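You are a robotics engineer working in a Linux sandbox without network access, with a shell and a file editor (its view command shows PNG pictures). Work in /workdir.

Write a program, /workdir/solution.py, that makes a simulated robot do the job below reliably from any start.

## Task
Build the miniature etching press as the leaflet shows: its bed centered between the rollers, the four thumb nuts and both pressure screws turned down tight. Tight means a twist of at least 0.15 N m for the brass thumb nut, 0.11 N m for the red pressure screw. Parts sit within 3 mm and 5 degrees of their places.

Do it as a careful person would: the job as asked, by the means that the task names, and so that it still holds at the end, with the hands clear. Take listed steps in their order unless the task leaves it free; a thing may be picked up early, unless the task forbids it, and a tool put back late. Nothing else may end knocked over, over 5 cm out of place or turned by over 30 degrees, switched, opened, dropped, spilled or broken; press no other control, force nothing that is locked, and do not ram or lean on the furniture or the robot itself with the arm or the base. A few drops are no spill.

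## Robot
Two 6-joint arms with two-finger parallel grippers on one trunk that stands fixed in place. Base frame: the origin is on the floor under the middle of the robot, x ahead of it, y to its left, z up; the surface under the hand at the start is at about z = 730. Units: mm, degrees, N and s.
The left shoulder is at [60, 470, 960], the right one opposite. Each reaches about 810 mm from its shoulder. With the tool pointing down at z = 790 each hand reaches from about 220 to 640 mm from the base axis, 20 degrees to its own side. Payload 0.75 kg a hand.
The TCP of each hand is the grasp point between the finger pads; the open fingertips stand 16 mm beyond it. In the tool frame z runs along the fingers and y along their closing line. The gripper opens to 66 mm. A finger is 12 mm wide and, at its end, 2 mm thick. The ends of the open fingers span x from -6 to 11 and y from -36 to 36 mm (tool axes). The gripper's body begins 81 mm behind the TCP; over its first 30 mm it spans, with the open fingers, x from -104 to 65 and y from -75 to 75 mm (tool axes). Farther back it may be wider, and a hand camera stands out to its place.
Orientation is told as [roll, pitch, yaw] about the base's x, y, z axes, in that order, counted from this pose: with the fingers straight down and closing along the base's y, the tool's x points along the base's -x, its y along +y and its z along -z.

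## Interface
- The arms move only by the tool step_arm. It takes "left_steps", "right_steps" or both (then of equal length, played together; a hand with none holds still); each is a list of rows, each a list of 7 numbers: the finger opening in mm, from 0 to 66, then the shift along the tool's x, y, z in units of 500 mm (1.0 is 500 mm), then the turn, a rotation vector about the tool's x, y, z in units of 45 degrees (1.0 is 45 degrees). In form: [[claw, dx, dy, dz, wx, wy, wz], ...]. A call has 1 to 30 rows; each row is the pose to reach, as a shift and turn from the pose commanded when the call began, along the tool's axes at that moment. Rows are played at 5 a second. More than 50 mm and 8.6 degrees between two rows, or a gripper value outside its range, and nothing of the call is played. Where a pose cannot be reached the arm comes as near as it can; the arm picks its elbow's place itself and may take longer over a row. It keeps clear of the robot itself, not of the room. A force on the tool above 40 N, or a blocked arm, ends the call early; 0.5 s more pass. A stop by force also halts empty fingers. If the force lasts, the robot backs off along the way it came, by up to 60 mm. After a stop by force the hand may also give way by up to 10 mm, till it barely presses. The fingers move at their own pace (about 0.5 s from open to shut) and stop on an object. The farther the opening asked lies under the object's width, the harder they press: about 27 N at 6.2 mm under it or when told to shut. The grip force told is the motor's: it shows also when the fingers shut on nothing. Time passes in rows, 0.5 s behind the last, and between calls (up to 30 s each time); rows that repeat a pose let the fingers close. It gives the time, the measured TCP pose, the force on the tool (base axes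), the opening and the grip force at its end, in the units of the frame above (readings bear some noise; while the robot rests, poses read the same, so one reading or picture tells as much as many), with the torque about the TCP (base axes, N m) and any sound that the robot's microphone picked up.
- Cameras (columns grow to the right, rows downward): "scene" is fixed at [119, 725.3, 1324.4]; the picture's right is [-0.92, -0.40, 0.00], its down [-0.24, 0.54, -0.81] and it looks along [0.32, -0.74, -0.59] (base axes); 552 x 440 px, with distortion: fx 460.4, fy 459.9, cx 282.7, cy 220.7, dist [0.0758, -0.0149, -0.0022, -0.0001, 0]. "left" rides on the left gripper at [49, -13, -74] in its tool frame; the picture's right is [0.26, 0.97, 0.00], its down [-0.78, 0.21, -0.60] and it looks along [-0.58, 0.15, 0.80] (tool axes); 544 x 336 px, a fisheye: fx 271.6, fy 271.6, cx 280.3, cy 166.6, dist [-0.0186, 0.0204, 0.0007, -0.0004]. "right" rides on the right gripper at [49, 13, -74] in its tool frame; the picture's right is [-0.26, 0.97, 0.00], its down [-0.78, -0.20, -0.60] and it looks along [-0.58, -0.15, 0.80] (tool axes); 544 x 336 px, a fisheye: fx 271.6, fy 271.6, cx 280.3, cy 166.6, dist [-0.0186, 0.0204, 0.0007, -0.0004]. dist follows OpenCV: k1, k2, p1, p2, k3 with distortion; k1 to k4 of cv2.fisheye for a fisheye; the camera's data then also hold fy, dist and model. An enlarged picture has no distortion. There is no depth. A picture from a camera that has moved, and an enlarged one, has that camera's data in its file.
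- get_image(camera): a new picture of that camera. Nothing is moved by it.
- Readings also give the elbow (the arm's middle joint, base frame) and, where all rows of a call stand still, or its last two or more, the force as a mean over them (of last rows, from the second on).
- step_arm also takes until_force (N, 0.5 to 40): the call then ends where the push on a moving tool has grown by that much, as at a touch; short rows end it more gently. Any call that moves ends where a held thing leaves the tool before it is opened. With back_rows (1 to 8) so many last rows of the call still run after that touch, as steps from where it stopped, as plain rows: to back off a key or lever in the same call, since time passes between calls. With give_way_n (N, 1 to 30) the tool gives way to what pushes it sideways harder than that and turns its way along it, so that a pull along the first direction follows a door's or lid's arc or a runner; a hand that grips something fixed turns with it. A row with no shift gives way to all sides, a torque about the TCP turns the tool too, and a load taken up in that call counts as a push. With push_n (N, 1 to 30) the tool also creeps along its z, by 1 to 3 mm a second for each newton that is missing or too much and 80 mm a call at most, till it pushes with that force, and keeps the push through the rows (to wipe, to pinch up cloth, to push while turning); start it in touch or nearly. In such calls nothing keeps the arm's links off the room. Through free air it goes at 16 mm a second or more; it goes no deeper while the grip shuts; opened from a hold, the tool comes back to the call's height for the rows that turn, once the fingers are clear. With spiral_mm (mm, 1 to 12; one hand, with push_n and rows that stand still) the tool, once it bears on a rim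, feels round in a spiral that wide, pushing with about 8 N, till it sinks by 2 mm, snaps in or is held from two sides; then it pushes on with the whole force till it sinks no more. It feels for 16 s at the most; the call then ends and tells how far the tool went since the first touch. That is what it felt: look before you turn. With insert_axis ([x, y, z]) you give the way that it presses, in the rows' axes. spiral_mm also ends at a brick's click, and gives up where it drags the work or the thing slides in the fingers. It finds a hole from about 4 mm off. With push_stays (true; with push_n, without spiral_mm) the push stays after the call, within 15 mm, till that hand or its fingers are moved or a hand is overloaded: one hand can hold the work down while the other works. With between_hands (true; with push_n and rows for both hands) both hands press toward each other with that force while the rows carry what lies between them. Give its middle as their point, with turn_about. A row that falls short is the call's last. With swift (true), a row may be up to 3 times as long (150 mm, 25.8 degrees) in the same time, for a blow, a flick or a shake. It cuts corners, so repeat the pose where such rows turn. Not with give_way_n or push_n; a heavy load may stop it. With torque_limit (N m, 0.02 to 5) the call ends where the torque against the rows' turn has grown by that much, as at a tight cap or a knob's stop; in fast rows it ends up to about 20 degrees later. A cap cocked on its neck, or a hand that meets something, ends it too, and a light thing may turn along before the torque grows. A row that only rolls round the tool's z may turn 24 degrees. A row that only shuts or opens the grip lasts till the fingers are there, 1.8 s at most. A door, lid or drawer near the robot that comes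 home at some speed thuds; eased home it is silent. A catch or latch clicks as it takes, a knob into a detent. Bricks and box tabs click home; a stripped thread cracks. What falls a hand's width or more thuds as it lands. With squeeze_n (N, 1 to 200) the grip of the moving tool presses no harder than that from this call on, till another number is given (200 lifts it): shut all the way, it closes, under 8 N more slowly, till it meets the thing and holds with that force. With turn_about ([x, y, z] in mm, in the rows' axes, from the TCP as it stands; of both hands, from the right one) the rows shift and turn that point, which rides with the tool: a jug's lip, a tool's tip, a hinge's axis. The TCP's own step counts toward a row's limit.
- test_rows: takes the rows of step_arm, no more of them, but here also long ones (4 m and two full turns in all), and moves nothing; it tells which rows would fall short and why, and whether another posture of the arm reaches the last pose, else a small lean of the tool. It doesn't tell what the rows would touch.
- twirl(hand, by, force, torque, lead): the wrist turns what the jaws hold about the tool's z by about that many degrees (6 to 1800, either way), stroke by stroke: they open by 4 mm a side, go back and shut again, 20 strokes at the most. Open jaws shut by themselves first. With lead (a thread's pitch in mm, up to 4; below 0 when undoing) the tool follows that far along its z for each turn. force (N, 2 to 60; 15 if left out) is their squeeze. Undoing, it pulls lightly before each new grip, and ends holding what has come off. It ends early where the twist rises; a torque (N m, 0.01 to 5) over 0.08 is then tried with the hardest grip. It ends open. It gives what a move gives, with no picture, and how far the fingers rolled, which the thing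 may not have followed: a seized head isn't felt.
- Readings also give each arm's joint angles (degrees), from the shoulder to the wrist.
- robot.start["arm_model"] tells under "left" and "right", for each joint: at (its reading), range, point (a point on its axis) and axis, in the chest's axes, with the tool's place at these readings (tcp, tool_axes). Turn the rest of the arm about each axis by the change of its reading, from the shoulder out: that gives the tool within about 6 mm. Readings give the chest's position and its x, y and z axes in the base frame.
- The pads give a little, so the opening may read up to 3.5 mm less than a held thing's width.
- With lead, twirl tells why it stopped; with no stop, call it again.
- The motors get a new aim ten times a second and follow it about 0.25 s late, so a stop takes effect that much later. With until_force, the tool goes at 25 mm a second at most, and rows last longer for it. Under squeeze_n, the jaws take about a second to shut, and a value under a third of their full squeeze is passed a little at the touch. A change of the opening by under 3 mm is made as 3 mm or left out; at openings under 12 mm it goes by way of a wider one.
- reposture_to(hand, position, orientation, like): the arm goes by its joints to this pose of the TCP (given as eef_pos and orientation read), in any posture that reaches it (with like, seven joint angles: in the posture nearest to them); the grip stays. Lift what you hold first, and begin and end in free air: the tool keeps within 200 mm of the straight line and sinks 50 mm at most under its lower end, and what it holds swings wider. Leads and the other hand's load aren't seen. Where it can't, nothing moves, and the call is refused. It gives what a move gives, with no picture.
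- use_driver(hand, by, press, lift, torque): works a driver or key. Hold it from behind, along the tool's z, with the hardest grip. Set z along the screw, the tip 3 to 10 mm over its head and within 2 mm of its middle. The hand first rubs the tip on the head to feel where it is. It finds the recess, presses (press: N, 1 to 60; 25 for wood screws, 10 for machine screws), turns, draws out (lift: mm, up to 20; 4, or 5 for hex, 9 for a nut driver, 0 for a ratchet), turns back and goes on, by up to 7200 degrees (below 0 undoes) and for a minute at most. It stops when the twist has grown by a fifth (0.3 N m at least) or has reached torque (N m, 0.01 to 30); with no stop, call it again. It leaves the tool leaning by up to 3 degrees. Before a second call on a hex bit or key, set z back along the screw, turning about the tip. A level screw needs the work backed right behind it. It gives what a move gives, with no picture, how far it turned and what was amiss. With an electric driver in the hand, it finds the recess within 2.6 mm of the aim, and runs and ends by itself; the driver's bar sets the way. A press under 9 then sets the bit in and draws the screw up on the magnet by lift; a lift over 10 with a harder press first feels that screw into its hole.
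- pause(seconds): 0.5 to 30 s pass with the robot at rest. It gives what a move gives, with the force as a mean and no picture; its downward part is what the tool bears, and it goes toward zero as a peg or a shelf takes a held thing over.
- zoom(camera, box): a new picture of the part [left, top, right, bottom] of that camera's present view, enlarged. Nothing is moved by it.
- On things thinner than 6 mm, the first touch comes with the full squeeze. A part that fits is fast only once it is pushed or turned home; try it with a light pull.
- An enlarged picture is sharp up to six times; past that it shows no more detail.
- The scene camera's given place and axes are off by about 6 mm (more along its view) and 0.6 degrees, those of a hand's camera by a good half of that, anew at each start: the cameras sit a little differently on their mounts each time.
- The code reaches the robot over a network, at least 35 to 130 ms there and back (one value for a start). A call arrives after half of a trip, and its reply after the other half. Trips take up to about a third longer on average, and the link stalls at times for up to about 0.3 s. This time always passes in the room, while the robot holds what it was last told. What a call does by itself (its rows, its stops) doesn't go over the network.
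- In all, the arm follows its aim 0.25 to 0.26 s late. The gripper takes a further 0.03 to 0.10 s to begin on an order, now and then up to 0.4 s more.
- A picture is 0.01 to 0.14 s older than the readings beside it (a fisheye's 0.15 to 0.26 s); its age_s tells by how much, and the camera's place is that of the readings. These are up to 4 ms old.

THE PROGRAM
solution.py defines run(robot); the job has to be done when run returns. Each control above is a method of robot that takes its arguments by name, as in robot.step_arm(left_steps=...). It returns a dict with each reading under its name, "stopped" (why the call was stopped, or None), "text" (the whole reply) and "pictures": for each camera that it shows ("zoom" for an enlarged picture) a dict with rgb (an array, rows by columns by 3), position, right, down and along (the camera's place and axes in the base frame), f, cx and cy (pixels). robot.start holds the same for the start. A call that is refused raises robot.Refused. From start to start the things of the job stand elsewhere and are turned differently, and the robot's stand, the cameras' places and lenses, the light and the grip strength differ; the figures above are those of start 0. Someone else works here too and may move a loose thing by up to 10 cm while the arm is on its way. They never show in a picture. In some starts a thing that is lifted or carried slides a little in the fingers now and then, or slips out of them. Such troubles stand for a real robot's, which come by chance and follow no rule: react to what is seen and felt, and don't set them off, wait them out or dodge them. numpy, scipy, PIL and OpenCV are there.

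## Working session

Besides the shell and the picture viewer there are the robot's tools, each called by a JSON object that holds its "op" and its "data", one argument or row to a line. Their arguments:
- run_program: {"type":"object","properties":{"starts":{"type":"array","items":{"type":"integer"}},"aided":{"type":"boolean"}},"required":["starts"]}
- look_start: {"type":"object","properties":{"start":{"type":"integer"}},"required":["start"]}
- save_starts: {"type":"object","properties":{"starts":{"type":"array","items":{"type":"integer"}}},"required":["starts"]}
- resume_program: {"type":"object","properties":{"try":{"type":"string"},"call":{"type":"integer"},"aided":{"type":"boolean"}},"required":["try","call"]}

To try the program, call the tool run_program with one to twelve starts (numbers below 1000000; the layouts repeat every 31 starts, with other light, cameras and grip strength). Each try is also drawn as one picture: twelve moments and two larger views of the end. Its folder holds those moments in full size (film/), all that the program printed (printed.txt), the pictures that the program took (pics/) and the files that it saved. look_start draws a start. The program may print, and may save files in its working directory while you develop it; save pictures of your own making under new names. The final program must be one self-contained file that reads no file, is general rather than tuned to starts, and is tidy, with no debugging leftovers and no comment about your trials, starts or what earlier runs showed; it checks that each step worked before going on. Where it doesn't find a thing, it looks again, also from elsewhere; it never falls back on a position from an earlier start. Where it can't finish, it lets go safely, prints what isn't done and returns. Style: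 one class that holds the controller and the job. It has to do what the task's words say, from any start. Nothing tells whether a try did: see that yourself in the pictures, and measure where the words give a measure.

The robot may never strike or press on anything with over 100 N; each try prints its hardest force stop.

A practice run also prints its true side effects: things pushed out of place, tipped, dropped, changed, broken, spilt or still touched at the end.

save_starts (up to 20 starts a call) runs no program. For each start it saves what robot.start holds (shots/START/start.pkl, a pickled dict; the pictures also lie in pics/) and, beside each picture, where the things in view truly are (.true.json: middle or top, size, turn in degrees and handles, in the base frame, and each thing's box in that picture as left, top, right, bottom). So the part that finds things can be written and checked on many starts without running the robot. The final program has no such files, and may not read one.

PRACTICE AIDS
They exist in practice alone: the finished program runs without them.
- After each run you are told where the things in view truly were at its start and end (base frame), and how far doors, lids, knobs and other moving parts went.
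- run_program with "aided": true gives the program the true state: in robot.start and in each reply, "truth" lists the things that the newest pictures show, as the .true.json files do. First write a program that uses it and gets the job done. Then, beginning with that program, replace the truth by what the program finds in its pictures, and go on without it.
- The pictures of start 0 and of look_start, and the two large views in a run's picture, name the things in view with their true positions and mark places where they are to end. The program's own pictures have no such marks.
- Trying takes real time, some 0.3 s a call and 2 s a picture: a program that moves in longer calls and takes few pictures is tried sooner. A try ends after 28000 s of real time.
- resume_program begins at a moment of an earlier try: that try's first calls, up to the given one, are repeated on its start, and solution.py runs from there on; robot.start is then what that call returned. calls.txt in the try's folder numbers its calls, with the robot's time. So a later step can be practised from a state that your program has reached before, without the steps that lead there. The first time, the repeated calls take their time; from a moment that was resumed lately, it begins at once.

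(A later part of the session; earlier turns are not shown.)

```bash
cd /workdir; cat src/e_look.py
```

```text
    # ------------------------------------------------------------ looking

    def zoom(self, arm, point, radius):
        """An enlarged picture of what lies within radius of a point given in the camera's axes."""
        u, v = project(arm.lens, point)[0]
        half = np.clip(272 * radius / norm(point), 36, 166)
        u, v = np.clip(u, half, 543 - half), np.clip(v, half, 335 - half)
        box = [int(u - half), int(v - half), int(u + half), int(v + half)]
        return make_view(self.call('zoom', camera=arm.name, box=box)['pictures']['zoom'])

    def zoom_on(self, arm, thing, doubt):
        return self.zoom(arm, apply(inv(self.camera(arm)), thing.pose[:3, 3]), 1.1 * thing.kind.shape.radius + doubt + 4)

    def calibrate_eye(self, arm):
        """Finds how the camera sits on the hand from the fingers in its picture."""
        self.set_opening(arm, 30)
        fingers, nominal = tip_shape(self.width(arm)), inv(EYES[arm.name])
        view = self.zoom(arm, nominal[:3, 3], 45)
        best = max((fit(view, fingers, pose, (), stiffness((5, 5, 5, .35, .35, .35)), (20, 16, 12, 8, 5, 3, 2, 2), nominal)
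                    for pose in search(view, fingers, [nominal @ shift(z=z) for z in (-5, 0, 5)], (), 70, blur=8)),
                   key=lambda found: found.score)
        if best.score > .7:
            arm.eye = inv(best.pose)
        self.set_opening(arm, 66)
        return best.score > .7

    def vantage(self, arm, point, distance, turn=0., lean=0.):
        """A tool pose that shows the point between the open fingers, leaning out as far as the reach asks."""
        across = np.cross(np.subtract(point, shoulder(arm.side)), UP)
        for more in range(0, 80, 3):
            pose = twist([0, 0, 0, *unit(across) * (lean + more)]) @ rot('z', turn) @ DOWN
            pose = placed(pose, point - pose[:3, :3] @ (arm.eye[:3, 3] + distance * unit([-.4, 0, 1])))
            if norm(wrist(arm.side, pose)) < REACH - 10:
                break
        return pose

    def blockers(self, arm, thing):
        """What may hide a thing from the camera, in the camera's axes."""
        back = inv(self.camera(arm))
        found = [(finger_shape(self.width(arm)), inv(arm.eye), .8)]
        for other in self.things:
            if other is arm.held and other is not thing:
                found.append((other.kind.shape, inv(arm.eye) @ arm.grip, .5))
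            elif other is not thing and not (thing.kind is REST and other.host is thing) and norm((other.pose - thing.pose)[:3, 3]) < 200:
                found.append((other.kind.shape, back @ other.pose, .3))
        return found

    def recognise(self, arm, view, thing, poses, doubt, tilt=2.):
        """The best fit of a thing near one of the poses, which may be off by doubt mm, and how well the colours agree."""
        shape, back, blockers = thing.shape, inv(self.camera(arm)), self.blockers(arm, thing)
        poses = [back @ pose for pose in poses]
        scale = view.f[0] / norm(poses[0][:3, 3])
        wide = doubt > 2 and (len(poses) > 1 or doubt * scale > 12)
        if wide:
            poses = search(view, shape, poses, blockers, int(min(doubt * scale, 200)) + 4, keep=min(len(poses), 5))
        slack = (10, 10, 2 * tilt, tilt, tilt, 15) if doubt > 2 else (doubt, doubt, doubt / 2, tilt, tilt, tilt)
        fits = [fit(view, shape, pose, blockers, stiffness(slack, inv(back) @ pose),
                    (16, 12, 8, 5, 3, 2, 2, 2) if wide else (8, 5, 3, 2, 2, 2)) for pose in poses]
        found = max(fits, key=lambda found: found.score * min(len(found.points) / 40, 1), default=Record(score=0., good=False))
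        if fits and (thing.kind is REST and found.score > .35 or thing is self.frame or self.knows(thing) and not thing.host):
            enough = .94 if thing.kind is BED else .8 if thing.kind in (FRAME, REST) else .65
            found = polish(view, shape, found, blockers, stiffness((10, 10, 4, 2, 2, 4), inv(back) @ found.pose), enough)
        if fits:
            masks = colours(view, arm.table)
            found.tint, found.bare = (share_on(mask, view, found.pose, found.points)
                                      for mask in (grown(masks[thing.kind.colour], 4), ~grown(~masks['table'], 3)))
            found.good = (found.score > thing.kind.merit - .05 and found.tint >= thing.kind.tint and len(found.points) > 25
                          and found.bare < (.45 if found.score > .72 else .25))
        return found

    def absorb(self, arm, found, thing):
        """Corrects the belief about the joints by a fit of a thing whose height and tilt are known.

        A sight of the frame that the joints can't explain means that it has been moved.
        """
        sight = unit(inv(found.pose)[:3, 3]) * norm(found.pose[:3, 3]) * .004
        noise = np.linalg.inv(found.information) + np.diag([.15] * 3 + [.1 if thing is self.frame else 1.5] * 3) ** 2
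        noise[:3, :3] += np.outer(sight, sight)
        whiten, root = np.linalg.cholesky(np.linalg.inv(noise)).T, np.linalg.cholesky(self.doubt)
        joints, known = self.read_joints(arm), placed(thing.pose, [0, 0, thing.pose[2, 3]])
        seen = self.camera(arm) @ found.pose
        turn = untwist(seen @ inv(known))[5]

        def unpack(x):
            belief = self.belief + root @ x[:15]
            if thing is self.frame:
                return belief, shift(*belief[12:14], TABLE) @ rot('z', belief[14])
            return belief, shift(*(seen[:2, 3] + x[15:17])) @ rot('z', turn + x[17]) @ known

        def misfit(x):
            belief, pose = unpack(x)
            camera = forward(arm.side, joints + belief[arm.slots]) @ arm.eye
            return np.r_[whiten @ untwist(inv(camera @ found.pose) @ pose), x[:15], x[15:] / 100]

        solved = least_squares(misfit, np.zeros(18), method='lm')
        if thing is self.frame and solved.cost > 7 and self.doubt[12, 12] < 50:
            self.loosen_frame(10, 8)
            return self.absorb(arm, found, thing)
        self.belief, thing.pose = unpack(solved.x)
        self.doubt = root @ np.linalg.inv(solved.jac.T @ solved.jac)[:15, :15] @ root.T
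        self.settle()
        return 2 * solved.cost

    def settle(self):
        """Moves the frame to where it is believed to be, and with it and the roller rest what rides on them."""
        self.frame.pose = shift(*self.belief[12:14], TABLE) @ rot('z', self.belief[14])
        for thing in self.things:
            if thing.host:
                thing.pose = thing.host.pose @ thing.seat

    def loosen_frame(self, mm, degrees):
        self.doubt[12:, 12:] += np.diag([mm, mm, degrees]) ** 2

    def see_frame(self, arm, doubt=10., turns=(0,), tilt=2.):
        view = self.zoom(arm, apply(inv(self.camera(arm)) @ self.frame.pose, [0, 0, 45]), 105 + doubt)
        for doubt, turns in (doubt, turns), (doubt + 15, sorted({*turns, -10, -5, 5, 10})):
            found = self.recognise(arm, view, self.frame, [self.frame.pose @ rot('z', turn) for turn in turns], doubt, tilt)
            if found.score > .6 and len(found.points) > (35 if doubt > 3 else 15):
                self.absorb(arm, found, self.frame)
                return True
        return False

    def see(self, arm, thing, doubt=10.):
        """Finds a thing again near where it is believed to rest."""
        if thing is self.frame:
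            self.loosen_frame(.5, .3)
            return self.see_frame(arm, doubt)
        if thing.host is self.frame:
            return self.see_seated(arm, thing, 4. if self.see(arm, self.frame, doubt) else 6.)
        if thing.host:
            return self.see(arm, thing.host, doubt)
        if thing.kind is REST:
            thing.shape = rest_shape(*(other.kind.cradle for other in self.things if other.host is thing))
        view = self.zoom_on(arm, thing, doubt)
        found = self.recognise(arm, view, thing, [thing.pose], max(doubt, 3))
        seen = found.good and not (thing.kind.handles and self.juts_out(arm, view, thing, found.pose))
        if seen:
            self.absorb(arm, found, thing)
        return seen

    def juts_out(self, arm, view, thing, pose):
        """Whether a thing's colour shows beyond its fit, as it does when the thing has tipped over."""
        mask, body = colours(view, arm.table)[thing.kind.colour], silhouette(view, thing.shape, pose)
        stray = mask & grown(body, int(min(5 * view.f[0] / norm(pose[:3, 3]), 60))) & ~grown(body, 2)
        for shape, place, _ in self.blockers(arm, thing):
            stray &= ~grown(silhouette(view, shape, place), 6)
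        return stray.sum() > .08 * (mask & body).sum()

    def see_seated(self, arm, thing, doubt, others=()):
        """Measures how a part lies in the frame, trying other likely places too; a view that leaves it open doesn't count."""
        view = self.zoom_on(arm, thing, doubt)
        starts = [(thing.pose, slack) for slack in {min(doubt, 2), doubt}] + [(self.frame.pose @ other, 2) for other in others]
        found = max((self.recognise(arm, view, thing, [pose], slack, slack / 2) for pose, slack in starts),
                    key=lambda found: found.good * found.score)
        seen = found.good and np.linalg.inv(found.information).diagonal()[:3].max() < (6 if thing.kind in (NUT, SCREW) else 1.7)
        if seen:
            thing.pose = self.camera(arm) @ found.pose
            thing.seat = inv(self.frame.pose) @ thing.pose
        return seen

    def see_neighbours(self, arm, thing):
        """Finds again what stands close by a thing, so that the room between them is known from one view."""
        for other in self.things:
            if (other is not thing and other is not thing.host and not other.host
                    and gap(thing.kind.shape, thing.pose, other.kind.shape, other.pose, 30) < 25):
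                self.see(arm, other, 12)

    def see_held(self, arm, doubt=4.):
        """Measures how the held part sits in the fingers; it may have slid or turned between them."""
        shape, back, arm.held.pose = arm.held.kind.shape, inv(arm.eye), self.tool(arm) @ arm.grip
        view = self.zoom(arm, apply(back, arm.grip[:3, 3]), 1.1 * shape.radius + 6)
        blockers, stiff = self.blockers(arm, arm.held), stiffness((3, .7, 3, 2, 8, 3), arm.grip)
        slid = [back @ shift(x, 0, z) @ arm.grip for x, z in ((0, 0), (-2.5, 0), (2.5, 0), (0, 2.5))]
        turned = [back @ shift(z=16) @ rot('y', a) @ shift(z=-16) @ arm.grip for a in range(-20, 21, 5)]
        starts = [(pose, (6, 4)) for pose in slid]
        starts += [(pose, (12, 8)) for pose in slid[:1] + search(view, shape, turned, blockers, int(doubt * view.f[0] / 105), keep=3)]
        fits = [fit(view, shape, pose, blockers, stiff, (*reaches, 5, 3, 2, 2, 2, 2)) for pose, reaches in starts]
        found = max(fits, key=lambda found: found.score + .02 * (found is fits[0]))
        enough = .94 if arm.held.kind is BED else arm.held.kind.merit + .05
        found = polish(view, shape, found, blockers, stiffness((3, 2, 3, 6, 8, 6), arm.grip), enough)
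        seen = found.score > min(.5, arm.held.kind.merit - .05)
        if seen:
            arm.grip = nearest_alike(arm.held.kind, arm.eye @ found.pose, arm.grip)
        return seen

    def overview(self, arm):
        """A whole picture, where each of its pixels meets the table's level, and which of them do so nearby."""
        view, camera = make_view(self.call('get_image', camera=arm.name)['pictures'][arm.name]), self.camera(arm)
        ground = ground_points(view, camera)
        cells = cells_of(ground)
        return view, ground, ((cells > 0) & (cells < MAP_SIZE)).all(2) & (np.linalg.norm(ground - camera[:3, 3], axis=2) < 620)

    def learn_table(self, arm):
        view, _, near = self.overview(arm)
        arm.table = np.median(view.tone[near & (view.tone[..., 0] > 4.5)][:, 1:], axis=0)

    def patches(self, arm):
        """Patches of colour in a whole picture that no known thing explains, largest first."""
        (view, ground, near), camera = self.overview(arm), self.camera(arm)
        masks = colours(view, arm.table)
        self.bare[tuple(cells_of(ground[near & ~grown(~masks['table'], 1)]).T)] = True
        for thing in self.things:
            pose = inv(camera) @ thing.pose
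            body = silhouette(view, thing.kind.shape, pose)
            shown = body.sum() > 40 and near[body].all() and inside(view, project(view, apply(pose, thing.kind.shape.corners))).all()
            if shown and thing is not self.frame and not thing.host and masks['table'][body].mean() > .75:
                self.forget(thing)
        size = np.abs(np.cross(np.gradient(ground, axis=0), np.gradient(ground, axis=1))[..., 2])
        found = []
        covers = [(thing.kind, grown(silhouette(view, thing.kind.shape, inv(camera) @ thing.pose), 3)) for thing in self.things]
        for colour in sorted({kind.colour for kind in KINDS}):
            mask = masks[colour] & near
            for kind, cover in covers:
                if kind is not BLOCK or colour != SCREW.colour:
                    mask &= ~cover
            mask = cv2.morphologyEx(mask.astype(np.uint8), cv2.MORPH_OPEN, np.ones((2, 2), np.uint8)) > 0
            boss = masks['brass'] & (colour == BRIDGE.colour)
            count, labels = cv2.connectedComponents(grown(mask | boss, 3).astype(np.uint8))
            for label in np.flatnonzero(np.bincount(labels[mask], size[mask], count) > 40):
                patch = (labels == label) & mask
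                around = grown(patch, 7) & ~grown(patch, 4)
                if (masks['table'] | masks['wood'])[around].mean() > .4 and patch.sum() > 12:
                    ray = camera[:3, :3] @ rays(view, np.argwhere(patch).mean(0)[::-1])[0]
                    found.append(Record(colour=colour, area=size[patch].sum(), ray=ray,
                                        spot=camera[:3, 3] + ray * (TABLE + 10 - camera[2, 3]) / ray[2]))
        return sorted(found, key=lambda patch: -patch.area)

    def guesses(self, kind, patch, rest):
        """Poses in which a thing of that kind would make this patch of colour."""
        poses = []
        for turn in range(0, 360, 10 if kind.shape.radius < 60 else 5):
            pose = shift(z=TABLE) @ rot('z', turn) @ rest
            if poses and difference(kind, pose, poses[0])[1] < 2:
                break
            spot = apply(pose, kind.middle)
            poses.append(shift(*(patch.spot + patch.ray * (spot[2] - patch.spot[2]) / patch.ray[2] - spot)) @ pose)
        return poses

    def loads(self, kind):
        """The sets of rollers that may lie on a thing of that kind, the fullest first; one that was lost may lie elsewhere."""
        rollers = [roller for roller in self.missing() if kind is REST and roller in (WHEEL, ROLLER)]
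        return [load for count in (2, 1, 0) for load in combinations(rollers, count)
                if all(roller in load or roller.name in self.last_places for roller in rollers)]

    def face_wheel(self, arm, view, rest, found):
        """A fit of the rollers' rest that is turned so that the handwheel falls on red."""
        red = grown(colours(view, arm.table)[WHEEL.colour], 4)
        for turn in HALF_TURN:
            other = self.recognise(arm, view, rest, [self.camera(arm) @ found.pose @ turn], 2)
            if other.score and share_on(red, view, other.pose, other.points[other.points[:, 1] < -60]) > .6:
                return other
        return Record(score=0.)

    def identify(self, arm, patch, kinds):
        """Looks closely at a patch of colour and adds the thing that makes it, if it is of one of the kinds."""
        trials = [(kind, load, np.allclose(rest[2], kind.rests[0][2]) and load == self.loads(kind)[0], self.guesses(kind, patch, rest))
                  for kind in kinds if kind.colour == patch.colour and kind.area[0] < patch.area < kind.area[1]
                  for rest in kind.rests for load in self.loads(kind)]
        if not trials:
            return
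        radius = max(kind.shape.radius * (1.7 if kind is WHEEL else 1.1) for kind, *_ in trials)
        view = self.zoom(arm, apply(inv(self.camera(arm)), patch.spot), radius + 15)
        masks, results = colours(view, arm.table), []
        for kind, load, usual, poses in trials:
            thing = a_thing(kind, poses[0])
            if load:
                thing.shape = rest_shape(*(roller.cradle for roller in load))
            found = self.recognise(arm, view, thing, poses, 6 + .3 * kind.shape.radius)
            if found.score and WHEEL in load:
                found = self.face_wheel(arm, view, thing, found)
            if found.score:
                body, seen = silhouette(view, thing.shape, found.pose), self.camera(arm) @ found.pose
                thing.pose = min(poses, key=lambda pose: norm(untwist(inv(pose) @ seen)[3:]) + abs(pose[2, 3] - seen[2, 3]))
                found.inside = (masks[patch.colour] & body).sum() / ((masks[patch.colour] & grown(body, 20)).sum() + 1)
                results.append((found.good * found.score * found.inside * (1 if usual else .85), found, thing, load))
        if results:
            merit, found, thing, load = max(results, key=lambda result: result[0])
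            lost = thing.kind.name in self.last_places
            if merit > thing.kind.merit * (.85 if lost else 1) and found.whole > .7 and len(found.points) > 40 and self.admit(arm, found, thing):
                self.things += [a_thing(roller, shift(roller.cradle, 0, CRADLE), thing) for roller in load]

    def admit(self, arm, found, thing):
        """Adds a new thing, unless a larger one stands in that place; smaller ones there were seen wrongly."""
        pose = placed(self.camera(arm) @ found.pose, [*(self.camera(arm) @ found.pose)[:2, 3], thing.pose[2, 3]])
        rivals = [other for other in self.things if other.host is not self.frame and {other.kind.name, thing.kind.name} != {SCREW.name, BLOCK.name}
                  and norm((other.pose - pose)[:3, 3]) < 200 and gap(thing.shape, pose, other.kind.shape, other.pose, 1) < -2]
        if any(other.kind.shape.radius >= thing.kind.shape.radius for other in rivals):
            return False
        for other in rivals:
            self.forget(other)
        self.absorb(arm, found, thing)
        self.things.append(thing)
        return True

    def forget(self, thing):
        gone = [other for other in self.things if other is thing or other.host is thing]
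        self.last_places.update({other.kind.name: other.pose[:2, 3] for other in gone})
        self.things = [other for other in self.things if all(other is not one for one in gone)]

    def knows(self, thing):
        return any(other is thing for other in self.things)

    def missing(self):
        return [kind for kind in KINDS if sum(thing.kind is kind for thing in self.things) < kind.count]

    def table_outline(self):
        """The corners of as much of the table's top as has been seen."""
        bare = cv2.morphologyEx(self.bare.astype(np.uint8), cv2.MORPH_CLOSE, np.ones((3, 3), np.uint8))
        cells = np.argwhere(cv2.morphologyEx(bare, cv2.MORPH_OPEN, np.ones((7, 7), np.uint8)))
        return cv2.convexHull((MAP_CORNER + CELL * (cells + .5)).astype(np.float32))

    def scan(self, arm):
        """Looks for the things that are missing in what the camera now shows."""
        patches, outline = self.patches(arm), self.table_outline()
        for patch in patches:
            if (patch.ray[2] < -.68 and cv2.pointPolygonTest(outline, patch.spot[:2].tolist(), True) > 4
                    and not any(norm(bridge.pose[:3, 3] - patch.spot) < 20 for bridge in self.loose(BRIDGE))):
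                self.identify(arm, patch, [kind for kind in self.missing() if kind not in (WHEEL, ROLLER) or self.loose(REST)])

    def loose(self, kind):
        return [thing for thing in self.things if thing.kind is kind and thing.host is not self.frame]

    def look_for(self, kind):
        """Looks round the place where a thing was last lost, then everywhere."""
        self.empty_hands()
        place = self.last_places.setdefault(kind.name, self.middle)
        for rest in self.loose(REST) if kind in (WHEEL, ROLLER) else ():
            self.forget(rest)
        arm = self.left if place[1] > 0 else self.right
        for distance, turn in (260, 0), (340, -70), (340, 60):
            if kind in self.missing():
                self.travel(arm, self.vantage(arm, [*place, TABLE], distance, turn * arm.side, -15))
                self.scan(arm)
        if kind in self.missing():
            self.survey()

    def find_frame(self, arm):
        """Looks for the frame in a whole picture."""
        known, self.things = self.things, []
        patches, self.things = self.patches(arm), known
        for patch in patches:
            if patch.colour == FRAME.colour and patch.area > FRAME.area[0] / 2:
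                before, self.belief[12:] = self.belief[12:].copy(), [*self.guesses(FRAME, patch, FRAME.rests[0])[0][:2, 3], 0]
                self.loosen_frame(60, 30)
                self.settle()
                if self.see_frame(arm, 50, range(-60, 61, 8), 8):
                    return True
                self.belief[12:] = before
                self.settle()
        return False

    def view_frame(self, arm):
        """Looks at the frame from well above, wherever it has got to."""
        self.travel(arm, self.vantage(arm, apply(self.frame.pose, [0, 0, 40]), 310, -25 * arm.side))
        self.loosen_frame(10, 5)
        if not (self.see_frame(arm, 30, (-8, 0, 8), 4) or self.find_frame(arm)):
            raise RuntimeError("the frame can't be found")

    def calibrate(self):
        """Finds the frame, and from it how far the readings of both arms are off."""
        self.things = []
        for arm in self.arms:
            self.reposture(arm, shift(330, 400 * arm.side, TABLE + 270) @ rot('y', 15) @ DOWN)
        for arm in self.arms:
            self.calibrate_eye(arm)
            for x, y in (270, 70), (270, -20), (340, 150), (400, 40):
                self.travel(arm, shift(x, y * arm.side, TABLE + 260) @ rot('y', 10) @ DOWN)
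                self.learn_table(arm)
                if self.see_frame(arm, 70, range(-12, 13, 6), 8) if self.things else self.find_frame(arm):
                    self.things, self.middle = [self.frame], self.frame.pose[:2, 3]
                    break
            else:
                raise RuntimeError("the frame can't be found")
            for turn, lean in (-70, 0), (35, 25), (-25, 0):
                self.travel(arm, self.vantage(arm, apply(self.frame.pose, [0, 0, 40]), 290, turn * arm.side, lean))
                self.see_frame(arm, 30, (-4, 0, 4), 4)

    def survey(self):
        """Looks over the table till every thing is found."""
        x0, y0 = self.middle
        for turn, distance in (0, 370), (-60, 300), (50, 300):
            for arm in self.arms:
                for x, y in (-170, 30), (-130, 260), (90, 300), (90, 130):
                    if self.missing() or not turn:
                        self.travel(arm, self.vantage(arm, [x0 + x, y0 + y * arm.side, TABLE], distance, turn * arm.side, -15))
                        self.scan(arm)
            if not self.missing():
                return
```

```bash
cd /workdir; head -270 src/f_plan.py
```

```text
    # ------------------------------------------------------------ choosing grasps

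    def strain(self, arm, tool):
        """How awkward a tool pose is for the arm; infinite where it is out of reach."""
        if tool[2, 2] > -.62 or not self.reaches(arm, tool):
            return np.inf
        joints = inverse(arm.side, tool)
        return ((angle(-tool[:3, 2], UP) / 22) ** 2 + max(0., norm(wrist(arm.side, tool)) - 560) / 25
                + (joints[3] / 70) ** 2 + (joints[5] / 160) ** 4)

    def is_free(self, arm, tool, opening, thing, margin=2.5):
        """Whether the hand can come straight down to this pose without touching anything but the thing."""
        hand = hand_shape(round(opening))
        if apply(tool, hand.corners)[:, 2].min() < TABLE + min(margin - 2, .5) or gap(hand, self.aim(arm, tool), PLATFORM, np.eye(4), 7) < 6:
            return False
        return all(gap(hand, shift(z=up) @ tool, other.kind.shape, other.pose, margin + 1) > margin
                   for other in self.things if other is not thing and (thing is None or other.host is not thing)
                   and norm(other.pose[:2, 3] - tool[:2, 3]) < 250
                   for up in (0, 20, 45))

    def easiest(self, arm, tools, opening, thing, margin=2.5, bound=np.inf):
        """The least awkward of the tool poses that is free, with its cost."""
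        for cost, tool in sorted(((self.strain(arm, tool), tool) for tool in tools), key=lambda option: option[0])[:30]:
            if cost < bound and self.is_free(arm, tool, opening, thing, margin):
                return cost, tool
        return np.inf, None

    def easiest_goal(self, arm, thing, grip, width, goals, bound=np.inf):
        """Of the goals, each a cost and a pose, the one that a thing held like this is best brought to."""
        best = None
        for extra, goal in goals:
            if extra < bound:
                tools = [goal @ turn @ inv(grip) for turn in thing.kind.alike]
                cost, tool = self.easiest(arm, tools, width + 5, thing, .5, bound - extra)
                if tool is not None:
                    bound, best = extra + cost, tool @ grip
        return (np.inf if best is None else bound), best

    def plan(self, thing, choices, goals):
        """The best way to take a thing so that it can be brought to one of the goals."""
        options, best = [], Record(cost=np.inf)
        for arm, grasp in product(self.arms, choices):
            tools = [thing.pose @ turn @ grasp.tool for turn in thing.kind.alike]
            options.append((grasp.cost + min(self.strain(arm, tool) for tool in tools), arm, grasp, tools))
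        for least, arm, grasp, tools in sorted(options, key=lambda option: option[0]):
            if least >= best.cost:
                break
            cost, tool = self.easiest(arm, tools, min(grasp.width + 14, 66), thing)
            if tool is not None:
                cost += grasp.cost
                cost += self.easiest_goal(arm, thing, grasp.grip, grasp.width, goals, best.cost - cost)[0]
                if cost < best.cost:
                    best = Record(cost=cost, arm=arm, thing=thing, width=grasp.width, tool=inv(thing.pose) @ tool, grip=grasp.grip)
        return best

    def room_for(self, thing):
        """For each cell of the table: how far it is from other things, from unseen ground and from the frame's ways."""
        free = cv2.morphologyEx(self.bare.astype(np.uint8), cv2.MORPH_CLOSE, np.ones((3, 3), np.uint8))
        for other in sorted(self.things, key=lambda other: other is not thing):
            outline = cv2.convexHull(cells_of(apply(other.pose, other.kind.shape.corners))[:, ::-1].astype(np.int32))
            cv2.fillConvexPoly(free, outline, int(other is thing))
        x, y = self.frame.pose[:2, 3]
        (_, low), (far, high) = cells_of(np.array([[0, min(y, -25) - 95], [x + 105, max(y, 0) + 85]]))
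        free[:far, low:high] = 0
        return cv2.distanceTransform(free, cv2.DIST_L2, 5) * CELL

    def resting_places(self, thing):
        """Free poses to put a thing aside in, each with a cost: upright, or else lying so that it can be stood up next."""
        kind, goals, room = thing.kind, [], self.room_for(thing)
        if kind is SCREW:
            goals = [(0., holder.pose @ hole.pose) for holder in self.loose(BLOCK) for hole in self.free_holes(holder, thing)]
        spots = np.array(list(product(range(260, 620, 20), range(-480, 481, 20), [TABLE])))
        away = np.min([np.linalg.norm((spots - shoulder(side))[:, :2], axis=1) for side in (-1, home_side(kind))], axis=0)
        for rest in kind.rests[kind is SCREW:]:
            for turn in range(0, 360, 360 if kind is NUT and rest[2, 2] > .9 else 30) if rest[2, 2] > -.9 else ():
                pose = rot('z', turn) @ rest
                cells = cells_of(spots[:, None] + apply(pose, edges(kind.shape, 16.)[0]))
                free = room[cells[..., 0], cells[..., 1]].min(1)
                costs = np.maximum(np.abs(away - 400) - 65, 0) / 25 + np.maximum(45 - free, 0) / 10 + 1e3 * (free < 16)
                for side in 1, -1:
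                    for k in np.argsort(costs + 1e3 * (spots[:, 1] * side < 0))[:3]:
                        if costs[k] < 1e3 and spots[k, 1] * side > 0:
                            awry = abs(wrap(heading(pose[:2, 2]) - heading(shoulder(side) - spots[k])))
                            goals.append((costs[k] + (0 if rest[2, 2] > .9 else 30 + awry / 15), shift(*spots[k]) @ pose))
        return sorted(goals, key=lambda goal: goal[0])

    def free_holes(self, holder, screw):
        return [hole for hole in HOLES if all(other is screw or norm((holder.pose @ hole.pose - other.pose)[:3, 3]) > 15
                                              for other in self.loose(SCREW))]

    # ------------------------------------------------------------ taking and letting go

    def hover(self, arm, tool, thing):
        """Brings the hand near a grasp, with the thing in view."""
        for back in 70, 55, 40, 25:
            pose = self.drawn_in(arm, shift(z=70 - back) @ tool @ shift(z=-back))
            if self.is_free(arm, pose, arm.opening, thing):
                break
        self.travel(arm, pose)

    def close_in(self, plan):
        """Brings the open fingers round a thing as planned, by sight."""
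        self.empty_hands()
        arm, thing, before = plan.arm, plan.thing, plan.thing.pose
        arm.opening = min(plan.width + 14, 66)
        self.hover(arm, before @ plan.tool, thing)
        for attempt in range(6):
            if not self.see(arm, thing, 3 if attempt else 18):
                if thing.host is not self.frame or not any(self.sightings(arm, thing)):
                    self.forget(thing)
                raise RuntimeError('the %s is not where it was' % thing.kind.name)
            if not attempt:
                self.scan(arm)
            tool = nearest_alike(thing.kind, thing.pose, before) @ plan.tool
            if not self.is_free(arm, tool, arm.opening, thing, 1.):
                self.see_neighbours(arm, thing)
            if not self.is_free(arm, tool, arm.opening, thing, 1.):
                raise RuntimeError('there is no room for the fingers')
            if attempt and norm((tool - self.tool(arm))[:2, 3]) < .9 + .2 * attempt:
                break
            top = apply(thing.pose, thing.kind.shape.corners * [1, thing.kind is not WHEEL, 1])[:, 2].max()
            clear = min(top + 4 - apply(tool, [0, 0, 16])[2], 22)
            self.hop(arm, shift(z=clear) @ tool, share=.6 if attempt else 1.)
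        if self.sink(arm, (self.tool(arm) - tool)[2, 3]) > 2.5:
            raise RuntimeError('the fingers met something')

    def grip(self, plan):
        """Shuts the fingers on a thing as planned."""
        arm, thing = plan.arm, plan.thing
        self.close_in(plan)
        self.set_opening(arm, 0)
        if abs(self.width(arm) - plan.width + 1) > 3:
            if thing.host is not self.frame:
                self.forget(thing)
            raise RuntimeError('the grasp missed')
        arm.held, arm.span = thing, self.width(arm)
        arm.grip = aligned(nearest_alike(thing.kind, inv(self.tool(arm)) @ thing.pose, plan.grip), plan.grip[1, :3], [0, 1, 0])
        arm.grip[1, 3] = plan.grip[1, 3]

    def take(self, plan):
        """Grips a thing, lifts it and measures how it sits in the fingers."""
        arm = plan.arm
        self.grip(plan)
        arm.held.host = None
        self.doubt[arm.slots, arm.slots] += np.eye(6) * .15
        self.rise(arm, 40)
        self.check_hold(arm)

    def holds(self, arm):
        return arm.held is not None and abs(self.width(arm) - arm.span) < 4

    def check_hold(self, arm, by_sight=True):
        """Makes sure that the part is still between the fingers, and finds anew how it sits there."""
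        if not (self.holds(arm) and (self.see_held(arm) or self.see_held(arm, 12) or not by_sight)):
            raise RuntimeError('the part has slipped')

    def let_go(self, arm):
        """Opens the fingers, at first so little that a roller can't get away, and draws them straight up."""
        self.relax(arm)
        thing, arm.held = arm.held, None
        thing.pose = self.tool(arm) @ arm.grip
        for more in 3.5, 9:
            self.set_opening(arm, min(arm.span + more, 66))
        self.rise(arm, 40)

    def place_aside(self, arm):
        """Where to set the held thing down: as it rests best, or else just as it hangs in the fingers."""
        places = self.resting_places(arm.held)
        _, goal = self.easiest_goal(arm, arm.held, arm.grip, arm.span, places)
        if goal is not None:
            return goal
        tools = [placed(turn @ DOWN, pose[:3, 3]) for _, pose in places for turn in SPINS[::4]]
        _, tool = self.easiest(arm, [shift(z=TABLE + 1 - self.lowest(arm, tool)) @ tool for tool in tools], arm.span + 5, arm.held, 12)
        if tool is None:
            raise RuntimeError('there is no place to put the %s' % arm.held.kind.name)
        return tool @ arm.grip

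    def put_aside(self, arm):
        """Sets the held thing down on a free spot, a screw in its block if it can."""
        thing, arm.goal = arm.held, self.place_aside(arm)
        if thing.kind is SCREW and arm.goal[2, 3] > TABLE + 26:
            holder = self.loose(BLOCK)[0]
            self.insert(arm, holder, min(HOLES, key=lambda hole: norm((holder.pose @ hole.pose - arm.goal)[:3, 3])))
        else:
            self.travel(arm, shift(z=60) @ arm.goal @ inv(arm.grip))
            self.check_hold(arm, by_sight=False)
            self.hop(arm, shift(z=8) @ arm.goal @ inv(arm.grip))
            self.sink(arm, (self.tool(arm) @ arm.grip - arm.goal)[2, 3] + 2, 3)
        self.let_go(arm)
        thing.pose = placed(arm.goal, [*thing.pose[:2, 3], arm.goal[2, 3]])
        if all(angle(thing.pose[2, :3], rest[2, :3]) > 1 for rest in thing.kind.rests) or not self.see(arm, thing, 8):
            self.forget(thing)

    def empty_hands(self):
        for arm in self.arms:
            if arm.held:
                self.put_aside(arm)

    def plan_relay(self, thing):
        return self.plan(thing, thing.kind.handles or thing.kind.grasps, self.resting_places(thing))

    def inspect(self, thing):
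        """Takes a close look at a thing and its neighbours."""
        arm = self.left if thing.pose[1, 3] > 0 else self.right
        self.travel(arm, self.vantage(arm, thing.pose[:3, 3], 250, -30 * arm.side, -15))
        if self.see(arm, thing, 18):
            self.see_neighbours(arm, thing)
        elif thing.host is not self.frame:
            self.forget(thing)

    def relay(self, things):
        """Moves whichever of the things is easiest to a better place."""
        plan = min((self.plan_relay(thing) for thing in things), key=lambda plan: plan.cost)
        if plan.cost == np.inf:
            for thing in things:
                self.inspect(thing)
            raise RuntimeError('the %s is out of reach' % things[0].kind.name)
        self.take(plan)
        self.put_aside(plan.arm)

    # ------------------------------------------------------------ bringing the frame into reach

    def stretch(self, frame):
        """How far a wrist must be from its shoulder to work at all seats; a hand may lean a little unless it has to screw."""
        return max(norm(apply(frame @ seat.pose, [0, 0, seat.entry + HAND + 15]) - shoulder(home_side(seat.kind))) - lean
                   for seats, lean in ((LAID, 12), (SCREWED, 0)) for seat in seats)

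    def in_the_way(self, start, way, margin):
        """The things that the frame would come near on a straight way."""
        poses = [shift(*np.multiply(way, share)) @ start for share in np.linspace(0, 1, int(norm(way) / 40) + 2)]
        return [thing for thing in self.things if thing is not self.frame and thing.host is not self.frame and any(
            gap(FRAME.shape, pose, thing.kind.shape, thing.pose, margin + 1) < margin for pose in poses
            if norm((pose - thing.pose)[:2, 3]) < 130 + thing.kind.shape.radius)]

    def hemmed_in(self, way):
        """The things that would be much harder to take once the frame has gone that way and the press is built."""
        near = [thing for thing in self.things if thing.kind.handles and not thing.host
                and norm((thing.pose - self.frame.pose)[:2, 3] - way) < 170 + thing.kind.shape.radius]
        now, things = [self.plan_relay(thing).cost for thing in near], self.things
        self.things = things + [a_thing(seat.kind, seat.pose, self.frame) for seat in LAID + SCREWED if seat.kind is not LOWER]
        self.belief[12:14] += way
        self.settle()
        then = [self.plan_relay(thing).cost for thing in near]
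        self.things = things
        self.belief[12:14] -= way
        self.settle()
        return [thing for thing, before, after in zip(near, now, then) if after > before + 3]

    def station(self, start):
        """How good the best place to work is that the frame can be shoved to sideways, and its y."""
        options = [(max(self.stretch(shift(y=way) @ start), EASY) + abs(way) / 20 + 6 * (way != 0), way)
                   for way in [0, *range(-240, -7, 4), *range(8, 241, 4)]]
        for cost, way in sorted(options):
            first = np.sign(way) * 8
            if way == 0 or all(thing.kind.handles for thing in self.in_the_way(shift(y=first) @ start, (0, way - first), 12)):
                return cost, start[1, 3] + way

    def nearest_x(self):
        """How near the robot the frame is best brought, without leaving the table."""
        edge = MAP_CORNER[0] + CELL * np.argmax(self.bare.sum(1) > self.bare.sum(1).max() / 3)
        options = [(self.station(placed(self.frame.pose, [x, self.frame.pose[1, 3], TABLE]))[0] - x / 4, x)
                   for x in {max(x, edge + 50) for x in (TOW_END, 298, 284, 270)}]
        return min(min(options)[1], self.frame.pose[0, 3])

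    def handle_for(self, way):
        """The arm, its opening and the tool's pose in the frame's axes with which to move the frame along x or y."""
        if way[0]:
            tools = grasps((68.1 if self.frame.pose[0, 3] + way[0] < TOW_END - 1 else -68.1, 0, 32), 26, 90, (0, -10, 10))
        else:
            side = -np.sign(way[1])
```

```bash
cd /workdir; tail -n +271 src/f_plan.py; cat src/g_job.py
```

```text
            tools = grasps((0, side * 59, 21), 66, 90, (side * 23, side * 30, side * 40))
        start = self.frame.pose
        ends = start, shift(*way) @ start
        options = [(grasp.cost + sum(self.strain(arm, end @ grasp.tool) for end in ends), arm, grasp) for arm, grasp in product(self.arms, tools)]
        for cost, arm, grasp in sorted(options, key=lambda option: option[0]):
            if (cost < np.inf and self.is_free(arm, start @ grasp.tool, grasp.width, None)
                    and self.is_free(arm, ends[1] @ grasp.tool, grasp.width, self.frame)):
                return arm, grasp.width, grasp.tool
        raise RuntimeError('the frame is out of reach')

    def drive(self, arm, way, lift):
        """Forces the tool along a level line in short steps, steering the soft arm by where it has got to."""
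        start, ahead, command = self.tool(arm)[:3, 3], unit([*way, 0]), shift(z=lift) @ arm.command
        for _ in range(int(norm(way) / 10) + 8):
            off = self.tool(arm)[:3, 3] - start
            left = norm(way) - off @ ahead
            if left < 2:
                break
            off -= ahead * (off @ ahead)
            ease = 0 if lift else np.clip(.5 * (self.reading[arm.name + '_ft_force'][2] + 1) - .4 * off[2], -5, 7)
            command = shift(*(ahead * min(max(left, 5), 11) - off * [.6, .6, 0] + ease * UP)) @ command
            self.play(arm, [blend(arm.command, command, .5), command])

    def move_frame(self, way):
        """Tows the frame by a wall, easing its weight, or shoves it sideways with both fingertips."""
        arm, arm.opening, handle = self.handle_for(way)
        towing = way[0] != 0
        self.travel(arm, self.drawn_in(arm, shift(z=110) @ self.frame.pose @ handle))
        self.scan(arm)
        if not self.see(arm, self.frame, 15) or self.in_the_way(self.frame.pose, way, 9):
            raise RuntimeError("the frame's way isn't clear")
        tool = self.frame.pose @ handle
        self.hop(arm, self.drawn_in(arm, shift(z=80) @ tool), 20)
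        for _ in range(2):
            self.hop(arm, shift(z=25) @ tool, 70, .6)
        if self.sink(arm, (self.tool(arm) - tool)[2, 3]) > 4:
            raise RuntimeError('the fingers met the frame')
        try:
            if towing:
                self.set_opening(arm, 0)
            self.drive(arm, way + unit(way) * (0 if towing else 6), 17 if towing else 0)
        finally:
            moved, arm.droop = (self.tool(arm) - tool)[:2, 3], DROOP
            self.glide(arm, [shift(*-unit(way) * (0 if towing else 6)) @ self.tool(arm)], 15)
            if towing:
                self.set_opening(arm, 26)
            self.rise(arm, 100)
            self.belief[12:14] += moved
            self.settle()
            self.loosen_frame(20, 15)
            self.see_frame(arm, 20, range(-24, 25, 6))

    def bring_frame(self, axis, goal):
        """Clears the frame's way and moves it to that x or y."""
        self.empty_hands()
        for _ in range(16):
            for kind in self.missing():
                self.look_for(kind)
            way = np.eye(2)[axis] * (goal - self.frame.pose[axis, 3])
            if norm(way) < 6 or axis == 0 and way[0] > 0:
                way = np.zeros(2)
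            elif axis == 0 and goal < TOW_END < self.frame.pose[0, 3] - 20:
                way[0] += TOW_END - goal
            blockers = [thing for thing in self.in_the_way(self.frame.pose, way, 14) if thing.kind.handles] or self.hemmed_in(way)
            if blockers:
                self.relay(blockers)
            elif way.any():
                self.move_frame(way)
            else:
                return
        raise RuntimeError("the frame didn't come")

    # ------------------------------------------------------------ putting parts in place

    def miss(self, arm, host, seat):
        """How far the held part is shifted and turned from its place, in the base's axes."""
        place, pose = self.place_for(arm, host, seat), self.tool(arm) @ arm.grip
        return np.r_[(pose - place)[:3, 3], untwist(nearest_alike(seat.kind, pose, place) @ inv(place))[3:]]

    def place_for(self, arm, host, seat):
        return nearest_alike(seat.kind, host.pose @ seat.pose, arm.goal)

    def over(self, arm, host, seat, height):
        """The tool's pose with the held part so high over its place."""
        return shift(z=height) @ self.place_for(arm, host, seat) @ inv(arm.grip)

    def lower_in(self, arm, host, seat):
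        """Lowers the held part lightly. An upper bearing is edged past the plain roller's end, and the fingers stay above that."""
        drop = seat.drop
        if seat.kind is UPPER:
            drop = ROLLER_TOP + 2.5 - apply(self.over(arm, host, seat, 0), finger_shape(19).corners)[:, 2].min()
        for height in sorted({max(seat.entry - 4, drop), drop}, reverse=True):
            if seat.kind is UPPER and height == drop:
                self.play(arm, [shift(y=2.5 * np.sign(seat.pose[1, 3])) @ arm.command])
            if self.sink(arm, self.miss(arm, host, seat)[2] - height, 3) > (4.5 if seat.kind is SCREW and height == drop else 1.8):
                return False
        return seat.kind is not ROLLER or abs(self.miss(arm, host, seat)[1]) < .8

    def insert(self, arm, host, seat):
        """Lines the held part up by sight and lowers it lightly, anew each time it lands on an edge."""
        low = (host.pose @ seat.pose)[2, 3] + seat.entry + seat.kind.shape.corners[:, 2].min()
        rise, high = max(30., apply(host.pose, host.kind.shape.corners)[:, 2].max() + 3 - low), False
        self.travel(arm, self.drawn_in(arm, self.over(arm, host, seat, seat.entry + rise + 10)))
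        for attempt in range(20):
            if attempt < 2 or attempt % 3 == 0:
                self.check_hold(arm)
                if not self.see(arm, host, 2 if attempt else 12) and not attempt:
                    raise RuntimeError("the %s can't be seen" % host.kind.name)
            miss = self.miss(arm, host, seat)
            was_high, high = high, attempt > 0 and miss[2] > seat.entry + 7
            if was_high and high:
                raise RuntimeError("something lies in the %s's place" % seat.kind.name)
            if attempt and not high and norm(miss[:2]) < 1.1 and norm(miss[3:]) < 2:
                if self.lower_in(arm, host, seat):
                    return
                self.rise(arm, max(seat.entry + 6 - self.miss(arm, host, seat)[2], 0))
            if not attempt and rise > 30:
                self.hop(arm, self.drawn_in(arm, self.over(arm, host, seat, seat.entry + rise - 15)), 20)
            self.hop(arm, self.over(arm, host, seat, seat.entry + 3), rise, .5 if attempt else 1.)
        raise RuntimeError("the %s doesn't go in" % seat.kind.name)

    def fetch(self, seat):
        """Takes a part for the seat in hand, after moving it to a handier place if need be."""
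        goals = [(0., shift(z=seat.drop) @ self.frame.pose @ seat.pose)]
        for _ in range(6):
            things = [thing for thing in self.things if thing.kind is seat.kind and not thing.done]
            things = [thing for thing in things if thing.host is self.frame] or things
            if not things:
                raise RuntimeError("no %s can be found" % seat.kind.name)
            least = min(grasp.cost + self.easiest_goal(arm, things[0], grasp.grip, grasp.width, goals)[0]
                        for arm, grasp in product(self.arms, seat.kind.grasps))
            if least == np.inf:
                raise RuntimeError("the %s's place isn't free" % seat.kind.name)
            arm = next((arm for arm in self.arms if arm.held), None)
            if arm:
                _, arm.goal = self.easiest_goal(arm, arm.held, arm.grip, arm.span, goals, least + 7)
                if arm.held.kind is seat.kind and arm.goal is not None:
                    return arm
                self.put_aside(arm)
                continue
            plans = [plan for plan in (self.plan(thing, seat.kind.grasps, goals) for thing in things) if plan.cost < least + 5]
            if plans:
                self.take(min(plans, key=lambda plan: plan.cost - plan.thing.pose[1, 3] * seat.pose[1, 3] / 2000))
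            else:
                self.relay(things)
        raise RuntimeError("no %s can be taken" % seat.kind.name)

    def sitter(self, seat):
        """The part that stands about in this place, if any."""
        return next((thing for thing in self.things if thing.kind is seat.kind and thing.host is self.frame
                     and norm((thing.seat - seat.pose)[:2, 3]) < 3 + seat.kind.shape.radius / 10
                     and difference(seat.kind, thing.seat, seat.pose)[1] < 8), None)

    def seek(self, seat):
        """Looks for a lost part of the seat's kind, on the table and then in the seat, and gives what stands there."""
        if seat.kind in self.missing() and not any(arm.held for arm in self.arms):
            self.look_for(seat.kind)
            if seat.kind in self.missing() and not self.sitter(seat):
                thing, raised = a_thing(seat.kind, seat.pose, self.frame), [shift(z=z) @ seat.pose for z in range(0, 13, 3)]
                if all(self.sightings(self.right, thing, others=raised)):
                    self.things.append(thing)
        return self.sitter(seat)

    def sightings(self, arm, thing, turns=(-60, 30, -20), others=()):
        """Looks at a part in the frame from one side after another (None: from here), and tells each time whether it showed."""
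        for turn in turns:
            if turn is not None:
                self.travel(arm, self.vantage(arm, thing.pose[:3, 3], 230, turn * arm.side))
            yield self.see(arm, self.frame, 3 if turn is None else 10) and self.see_seated(arm, thing, 4., others)

    def verdict(self, arm, thing, seat, turns):
        """Above zero if most views show the part in its place, below zero if most show it off."""
        votes, place = 0, nearest_alike(seat.kind, seat.pose, thing.seat)
        for seen in self.sightings(arm, thing, turns, [shift(z=height) @ place for height in (0, 3, 6)]):
            if seen:
                votes += 1 if is_home(thing.seat, seat) else -1
            if not -2 < votes < 1:
                break
        return votes

    def confirm(self, arm, thing, seat):
        """Checks that a part that has just been let go is in its place."""
        votes = self.verdict(arm, thing, seat, (None, -60, 30, -20, 60))
        thing.done = votes > 0
        if votes == 0 and not self.see_seated(arm, thing, 15):
            self.forget(thing)
        if not thing.done:
            raise RuntimeError("the %s isn't down in its place" % seat.kind.name)

    def plan_in_place(self, thing, choices):
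        plan = self.plan(thing, choices, [(0., thing.pose)])
        if plan.cost == np.inf:
            raise RuntimeError('the %s is out of reach' % thing.kind.name)
        return plan

    def slide(self, thing, seat):
        """Grips the bed or the plain roller where it lies, square to the frame, and slides it to its place."""
        plan = self.plan_in_place(thing, thing.kind.grasps)
        plan.tool = rot('z', untwist(inv(thing.seat) @ nearest_alike(seat.kind, seat.pose, thing.seat))[5]) @ plan.tool
        self.grip(plan)
        arm, arm.goal = plan.arm, thing.pose
        try:
            self.see_held(arm)
            for _ in range(12):
                miss = self.miss(arm, self.frame, seat)[:2]
                if norm(miss / seat.slack[:2]) < .4:
                    break
                self.play(arm, [shift(*-unit(miss) * np.clip(norm(miss), 1, 2)) @ arm.command])
        finally:
            self.let_go(arm)
        return arm

    def press_home(self, thing):
        """Presses a bearing down with the shut fingertips."""
        options = [(*self.easiest(arm, [thing.pose @ grasp.tool for grasp in PRESSES], 0, thing), arm) for arm in self.arms]
        _, tool, arm = min(options, key=lambda option: option[0])
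        if tool is None:
            raise RuntimeError('the %s is out of reach' % thing.kind.name)
        tool, arm.opening = inv(self.frame.pose) @ tool, 0
        self.travel(arm, self.drawn_in(arm, shift(z=60) @ self.frame.pose @ tool))
        self.see(arm, self.frame, 12)
        for share in 1, .6:
            self.hop(arm, shift(z=6) @ self.frame.pose @ tool, share=share)
        self.sink(arm, 18)
        self.rise(arm, 40)
        self.set_opening(arm, 40)
        return arm

    def lay(self, seat):
        """Puts a part in its place, or rights one that has come to lie nearly so, and checks it."""
        thing = self.seek(seat)
        height = (thing.seat - seat.pose)[2, 3] if thing else np.inf
        if (seat is BED_SEAT or seat is ROLLER_SEAT and self.sitter(FIRST_UPPER)) and height < seat.slack[2]:
            arm = self.slide(thing, seat)
        elif seat.kind is UPPER and height < 12:
            arm = self.press_home(thing)
        else:
            arm = self.fetch(seat)
            thing = arm.held
            self.insert(arm, self.frame, seat)
            self.let_go(arm)
        thing.host, thing.seat = self.frame, nearest_alike(seat.kind, seat.pose, inv(self.frame.pose) @ thing.pose)
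        self.confirm(arm, thing, seat)

    def recheck(self, seat):
        """Rights the bed or the plain roller if a later step has shifted it."""
        thing = self.sitter(seat)
        if not thing or self.verdict(self.right, thing, seat, (-60, 30, -20)) < 0:
            self.lay(seat)

    # ------------------------------------------------------------ turning nuts and screws down

    def roll(self, arm, degrees, pace=23., sinking=0., **options):
        """Sets the opening, then rolls the tool about its own axis; tells whether a rising twist ended that."""
        turns = np.linspace(0, degrees, int(abs(degrees) / pace) + 2)
        rows = [[float(arm.opening), 0, 0, sinking / 500, 0, 0, turn / 45] for turn in turns]
        reply = self.call('step_arm', **{arm.name + '_steps': rows}, **options)
        try:
            self.follow(arm, arm.command @ shift(z=sinking) @ rot('z', degrees), reply)
        except RuntimeError:
            if not re.search('torque grew|left the tool', reply['stopped'] or ''):
                raise
        return 'torque grew' in (reply['stopped'] or '')

    def roll_left(self, arm):
        """How far the wrist can still turn a thread down."""
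        return STROKE / 2 + arm.side * self.read_joints(arm)[5]

    def reach_head(self, thing):
        plan = self.plan_in_place(thing, thing.kind.grasps)
        self.close_in(plan)
        return plan.arm

    def tip_offset(self, arm, thing):
        """How far the fingertips are from where they should grip a head."""
        return apply(inv(thing.pose) @ self.tool(arm), [0, 0, 16]) - apply(thing.kind.grasps[0].tool, [0, 0, 16])

    def wind_back(self, arm, thing, seat, lift=0.):
        """Opens the fingers, rolls back for the next stroke and sees that they still stand round the head."""
        arm.opening = thing.kind.grasps[0].width + 13
        if norm(self.tip_offset(arm, thing)[:2]) < 7:
            self.roll(arm, self.roll_left(arm) - STROKE, sinking=-lift)
            if self.see_seated(arm, thing, 3.):
                off = self.tip_offset(arm, thing)
                if norm(off[:2]) < 4 and (seat.pose - thing.seat)[2, 3] - 4 < off[2] < 4 and angle(-self.tool(arm)[:3, 2], UP) < 4:
                    if off[2] > 1:
                        self.sink(arm, off[2], 0)
                    return arm
        self.rise(arm, 40)
        return self.reach_head(thing)

    def twist_by(self, arm, degrees):
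        """Rolls on a little and gives the torque against that, the wrist's own friction included."""
        self.roll(arm, degrees, 4)
        return self.reading[arm.name + '_moment'][2]

    def tighten(self, arm, kind, opening):
        """Turns a head on till the fingers slip on it, and tells whether that twist was enough.

        No torque stop is used here, since the hand swings back after one and would loosen the thread.
        """
        idle, twists = np.mean([self.twist_by(arm, 6) for _ in range(3)]), []
        arm.opening = opening
        for _ in range(18):
            against = self.twist_by(arm, 6) - idle
            if twists or against > .08:
                twists.append(against)
            reached = sorted(twists)[-2] / kind.tight if len(twists) > 2 else 0
            if reached > 1.5 or len(twists) == 8:
                break
        self.set_opening(arm, kind.grasps[0].width + 13)
        return reached > 1.2

    def turn_down(self, arm, thing, seat):
        """Turns a nut or screw down with a light grip till it bears, then tightens it."""
        light, bears = thing.kind.grasps[0].width - thing.kind.pinch, False
        openings = iter([light - .2] * 2 * (thing.kind is SCREW))
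        for _ in range(20):
            height, push = (thing.seat - seat.pose)[2, 3], 0.
            if bears and height < seat.slack[2]:
                if self.tighten(arm, thing.kind, next(openings, 0)):
                    return arm
                bears = False
            elif self.roll_left(arm) > 40:
                arm.opening, push = light, 1.2 * (height > 5)
                bears = self.roll(arm, self.roll_left(arm), sinking=push, torque_limit=.08)
            arm = self.wind_back(arm, thing, seat, 0 if bears else push)
        raise RuntimeError("the %s doesn't come tight" % thing.kind.name)

    def screw_on(self, seat):
        """Sets a nut or screw on its thread, with the camera facing the frame, and turns it down tight."""
        thing = self.seek(seat)
        if thing:
            arm = self.reach_head(thing)
        else:
            arm, place = self.fetch(seat), self.frame.pose @ seat.pose
            outward = (place - self.frame.pose)[:3, 3] * [1, 1, 0]
            arm.goal = min((place @ turn @ inv(arm.grip) for turn in SPINS),
                           key=lambda tool: self.strain(arm, tool) + angle(tool[:3, 0], outward) / 45) @ arm.grip
            self.insert(arm, self.frame, seat)
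            thing, arm.held = arm.held, None
            thing.host, thing.seat = self.frame, shift(z=seat.drop) @ seat.pose
            self.settle()
            if norm((self.tool(arm) - thing.pose)[:2, 3]) > 3 or angle(-self.tool(arm)[:3, 2], UP) > 3:
                arm = self.wind_back(arm, thing, seat)
        arm = self.turn_down(arm, thing, seat)
        self.rise(arm, 40)
        self.confirm(arm, thing, seat)

    # ------------------------------------------------------------ the job

    def recover(self, arm):
        """Gets a hand up and clear after something went wrong; it keeps only a part that it still holds."""
        if arm.held and not self.holds(arm):
            arm.held.pose = self.tool(arm) @ arm.grip
            self.forget(arm.held)
            arm.held = None
        if not arm.held and arm.opening < self.width(arm) + 3:
            self.set_opening(arm, min(self.width(arm) + 8, 66))
        if self.lowest(arm, self.tool(arm)) < CLEAR:
            self.rise(arm, CLEAR - self.lowest(arm, self.tool(arm)))

    def persist(self, step, *arguments, tries=12):
        """Does a step, anew from a safe state whenever it goes wrong, and now and then with a fresh look at the table."""
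        for attempt in range(tries):
            try:
                for arm in self.arms if attempt else ():
                    self.recover(arm)
                if attempt % 3 == 2 and self.things:
                    self.view_frame(self.right if self.left.held else self.left)
                if attempt % 3 == 0 and attempt:
                    self.empty_hands()
                if attempt in (4, 7, 10) and self.things and not any(arm.held for arm in self.arms):
                    self.things = [thing for thing in self.things if thing is self.frame or thing.host is self.frame]
                    self.survey()
                return step(*arguments)
            except (RuntimeError, ValueError, self.robot.Refused) as error:
                trouble = error
        raise RuntimeError(trouble)

    def place_frame(self):
        """Brings the frame to where both hands reach it with the fingers straight down."""
        self.bring_frame(0, self.nearest_x())
        self.bring_frame(1, self.station(self.frame.pose)[1])

    def withdraw(self, arm):
        """Sets down what a hand still holds and takes it well away."""
        if arm.held:
            self.put_aside(arm)
        self.park(arm)

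    def build(self):
        """Does the steps in the leaflet's order, and tells what is left undone."""
        steps = [('find the frame', self.calibrate), ('find the parts', self.survey), ('bring the frame into reach', self.place_frame)]
        for seat in LAID:
            steps.append(('put in the ' + seat.kind.name, self.lay, seat))
            if seat is FIRST_UPPER:
                steps.append(('check the plain roller', self.recheck, ROLLER_SEAT))
        steps.append(('check the bed', self.recheck, BED_SEAT))
        steps += [('turn down a ' + seat.kind.name, self.screw_on, seat) for seat in SCREWED]
        try:
            while steps:
                self.persist(*steps[0][1:])
                steps.pop(0)
        except RuntimeError as error:
            print('Stopped: %s. Not done: %s.' % (error, '; '.join(step[0] for step in steps)))
        for arm in self.arms:
            try:
                self.recover(arm)
                self.persist(self.withdraw, arm, tries=3)
            except RuntimeError as error:
                print('The %s hand is not clear: %s.' % (arm.name, error))


def run(robot):
    PressBuilder(robot).build()
```

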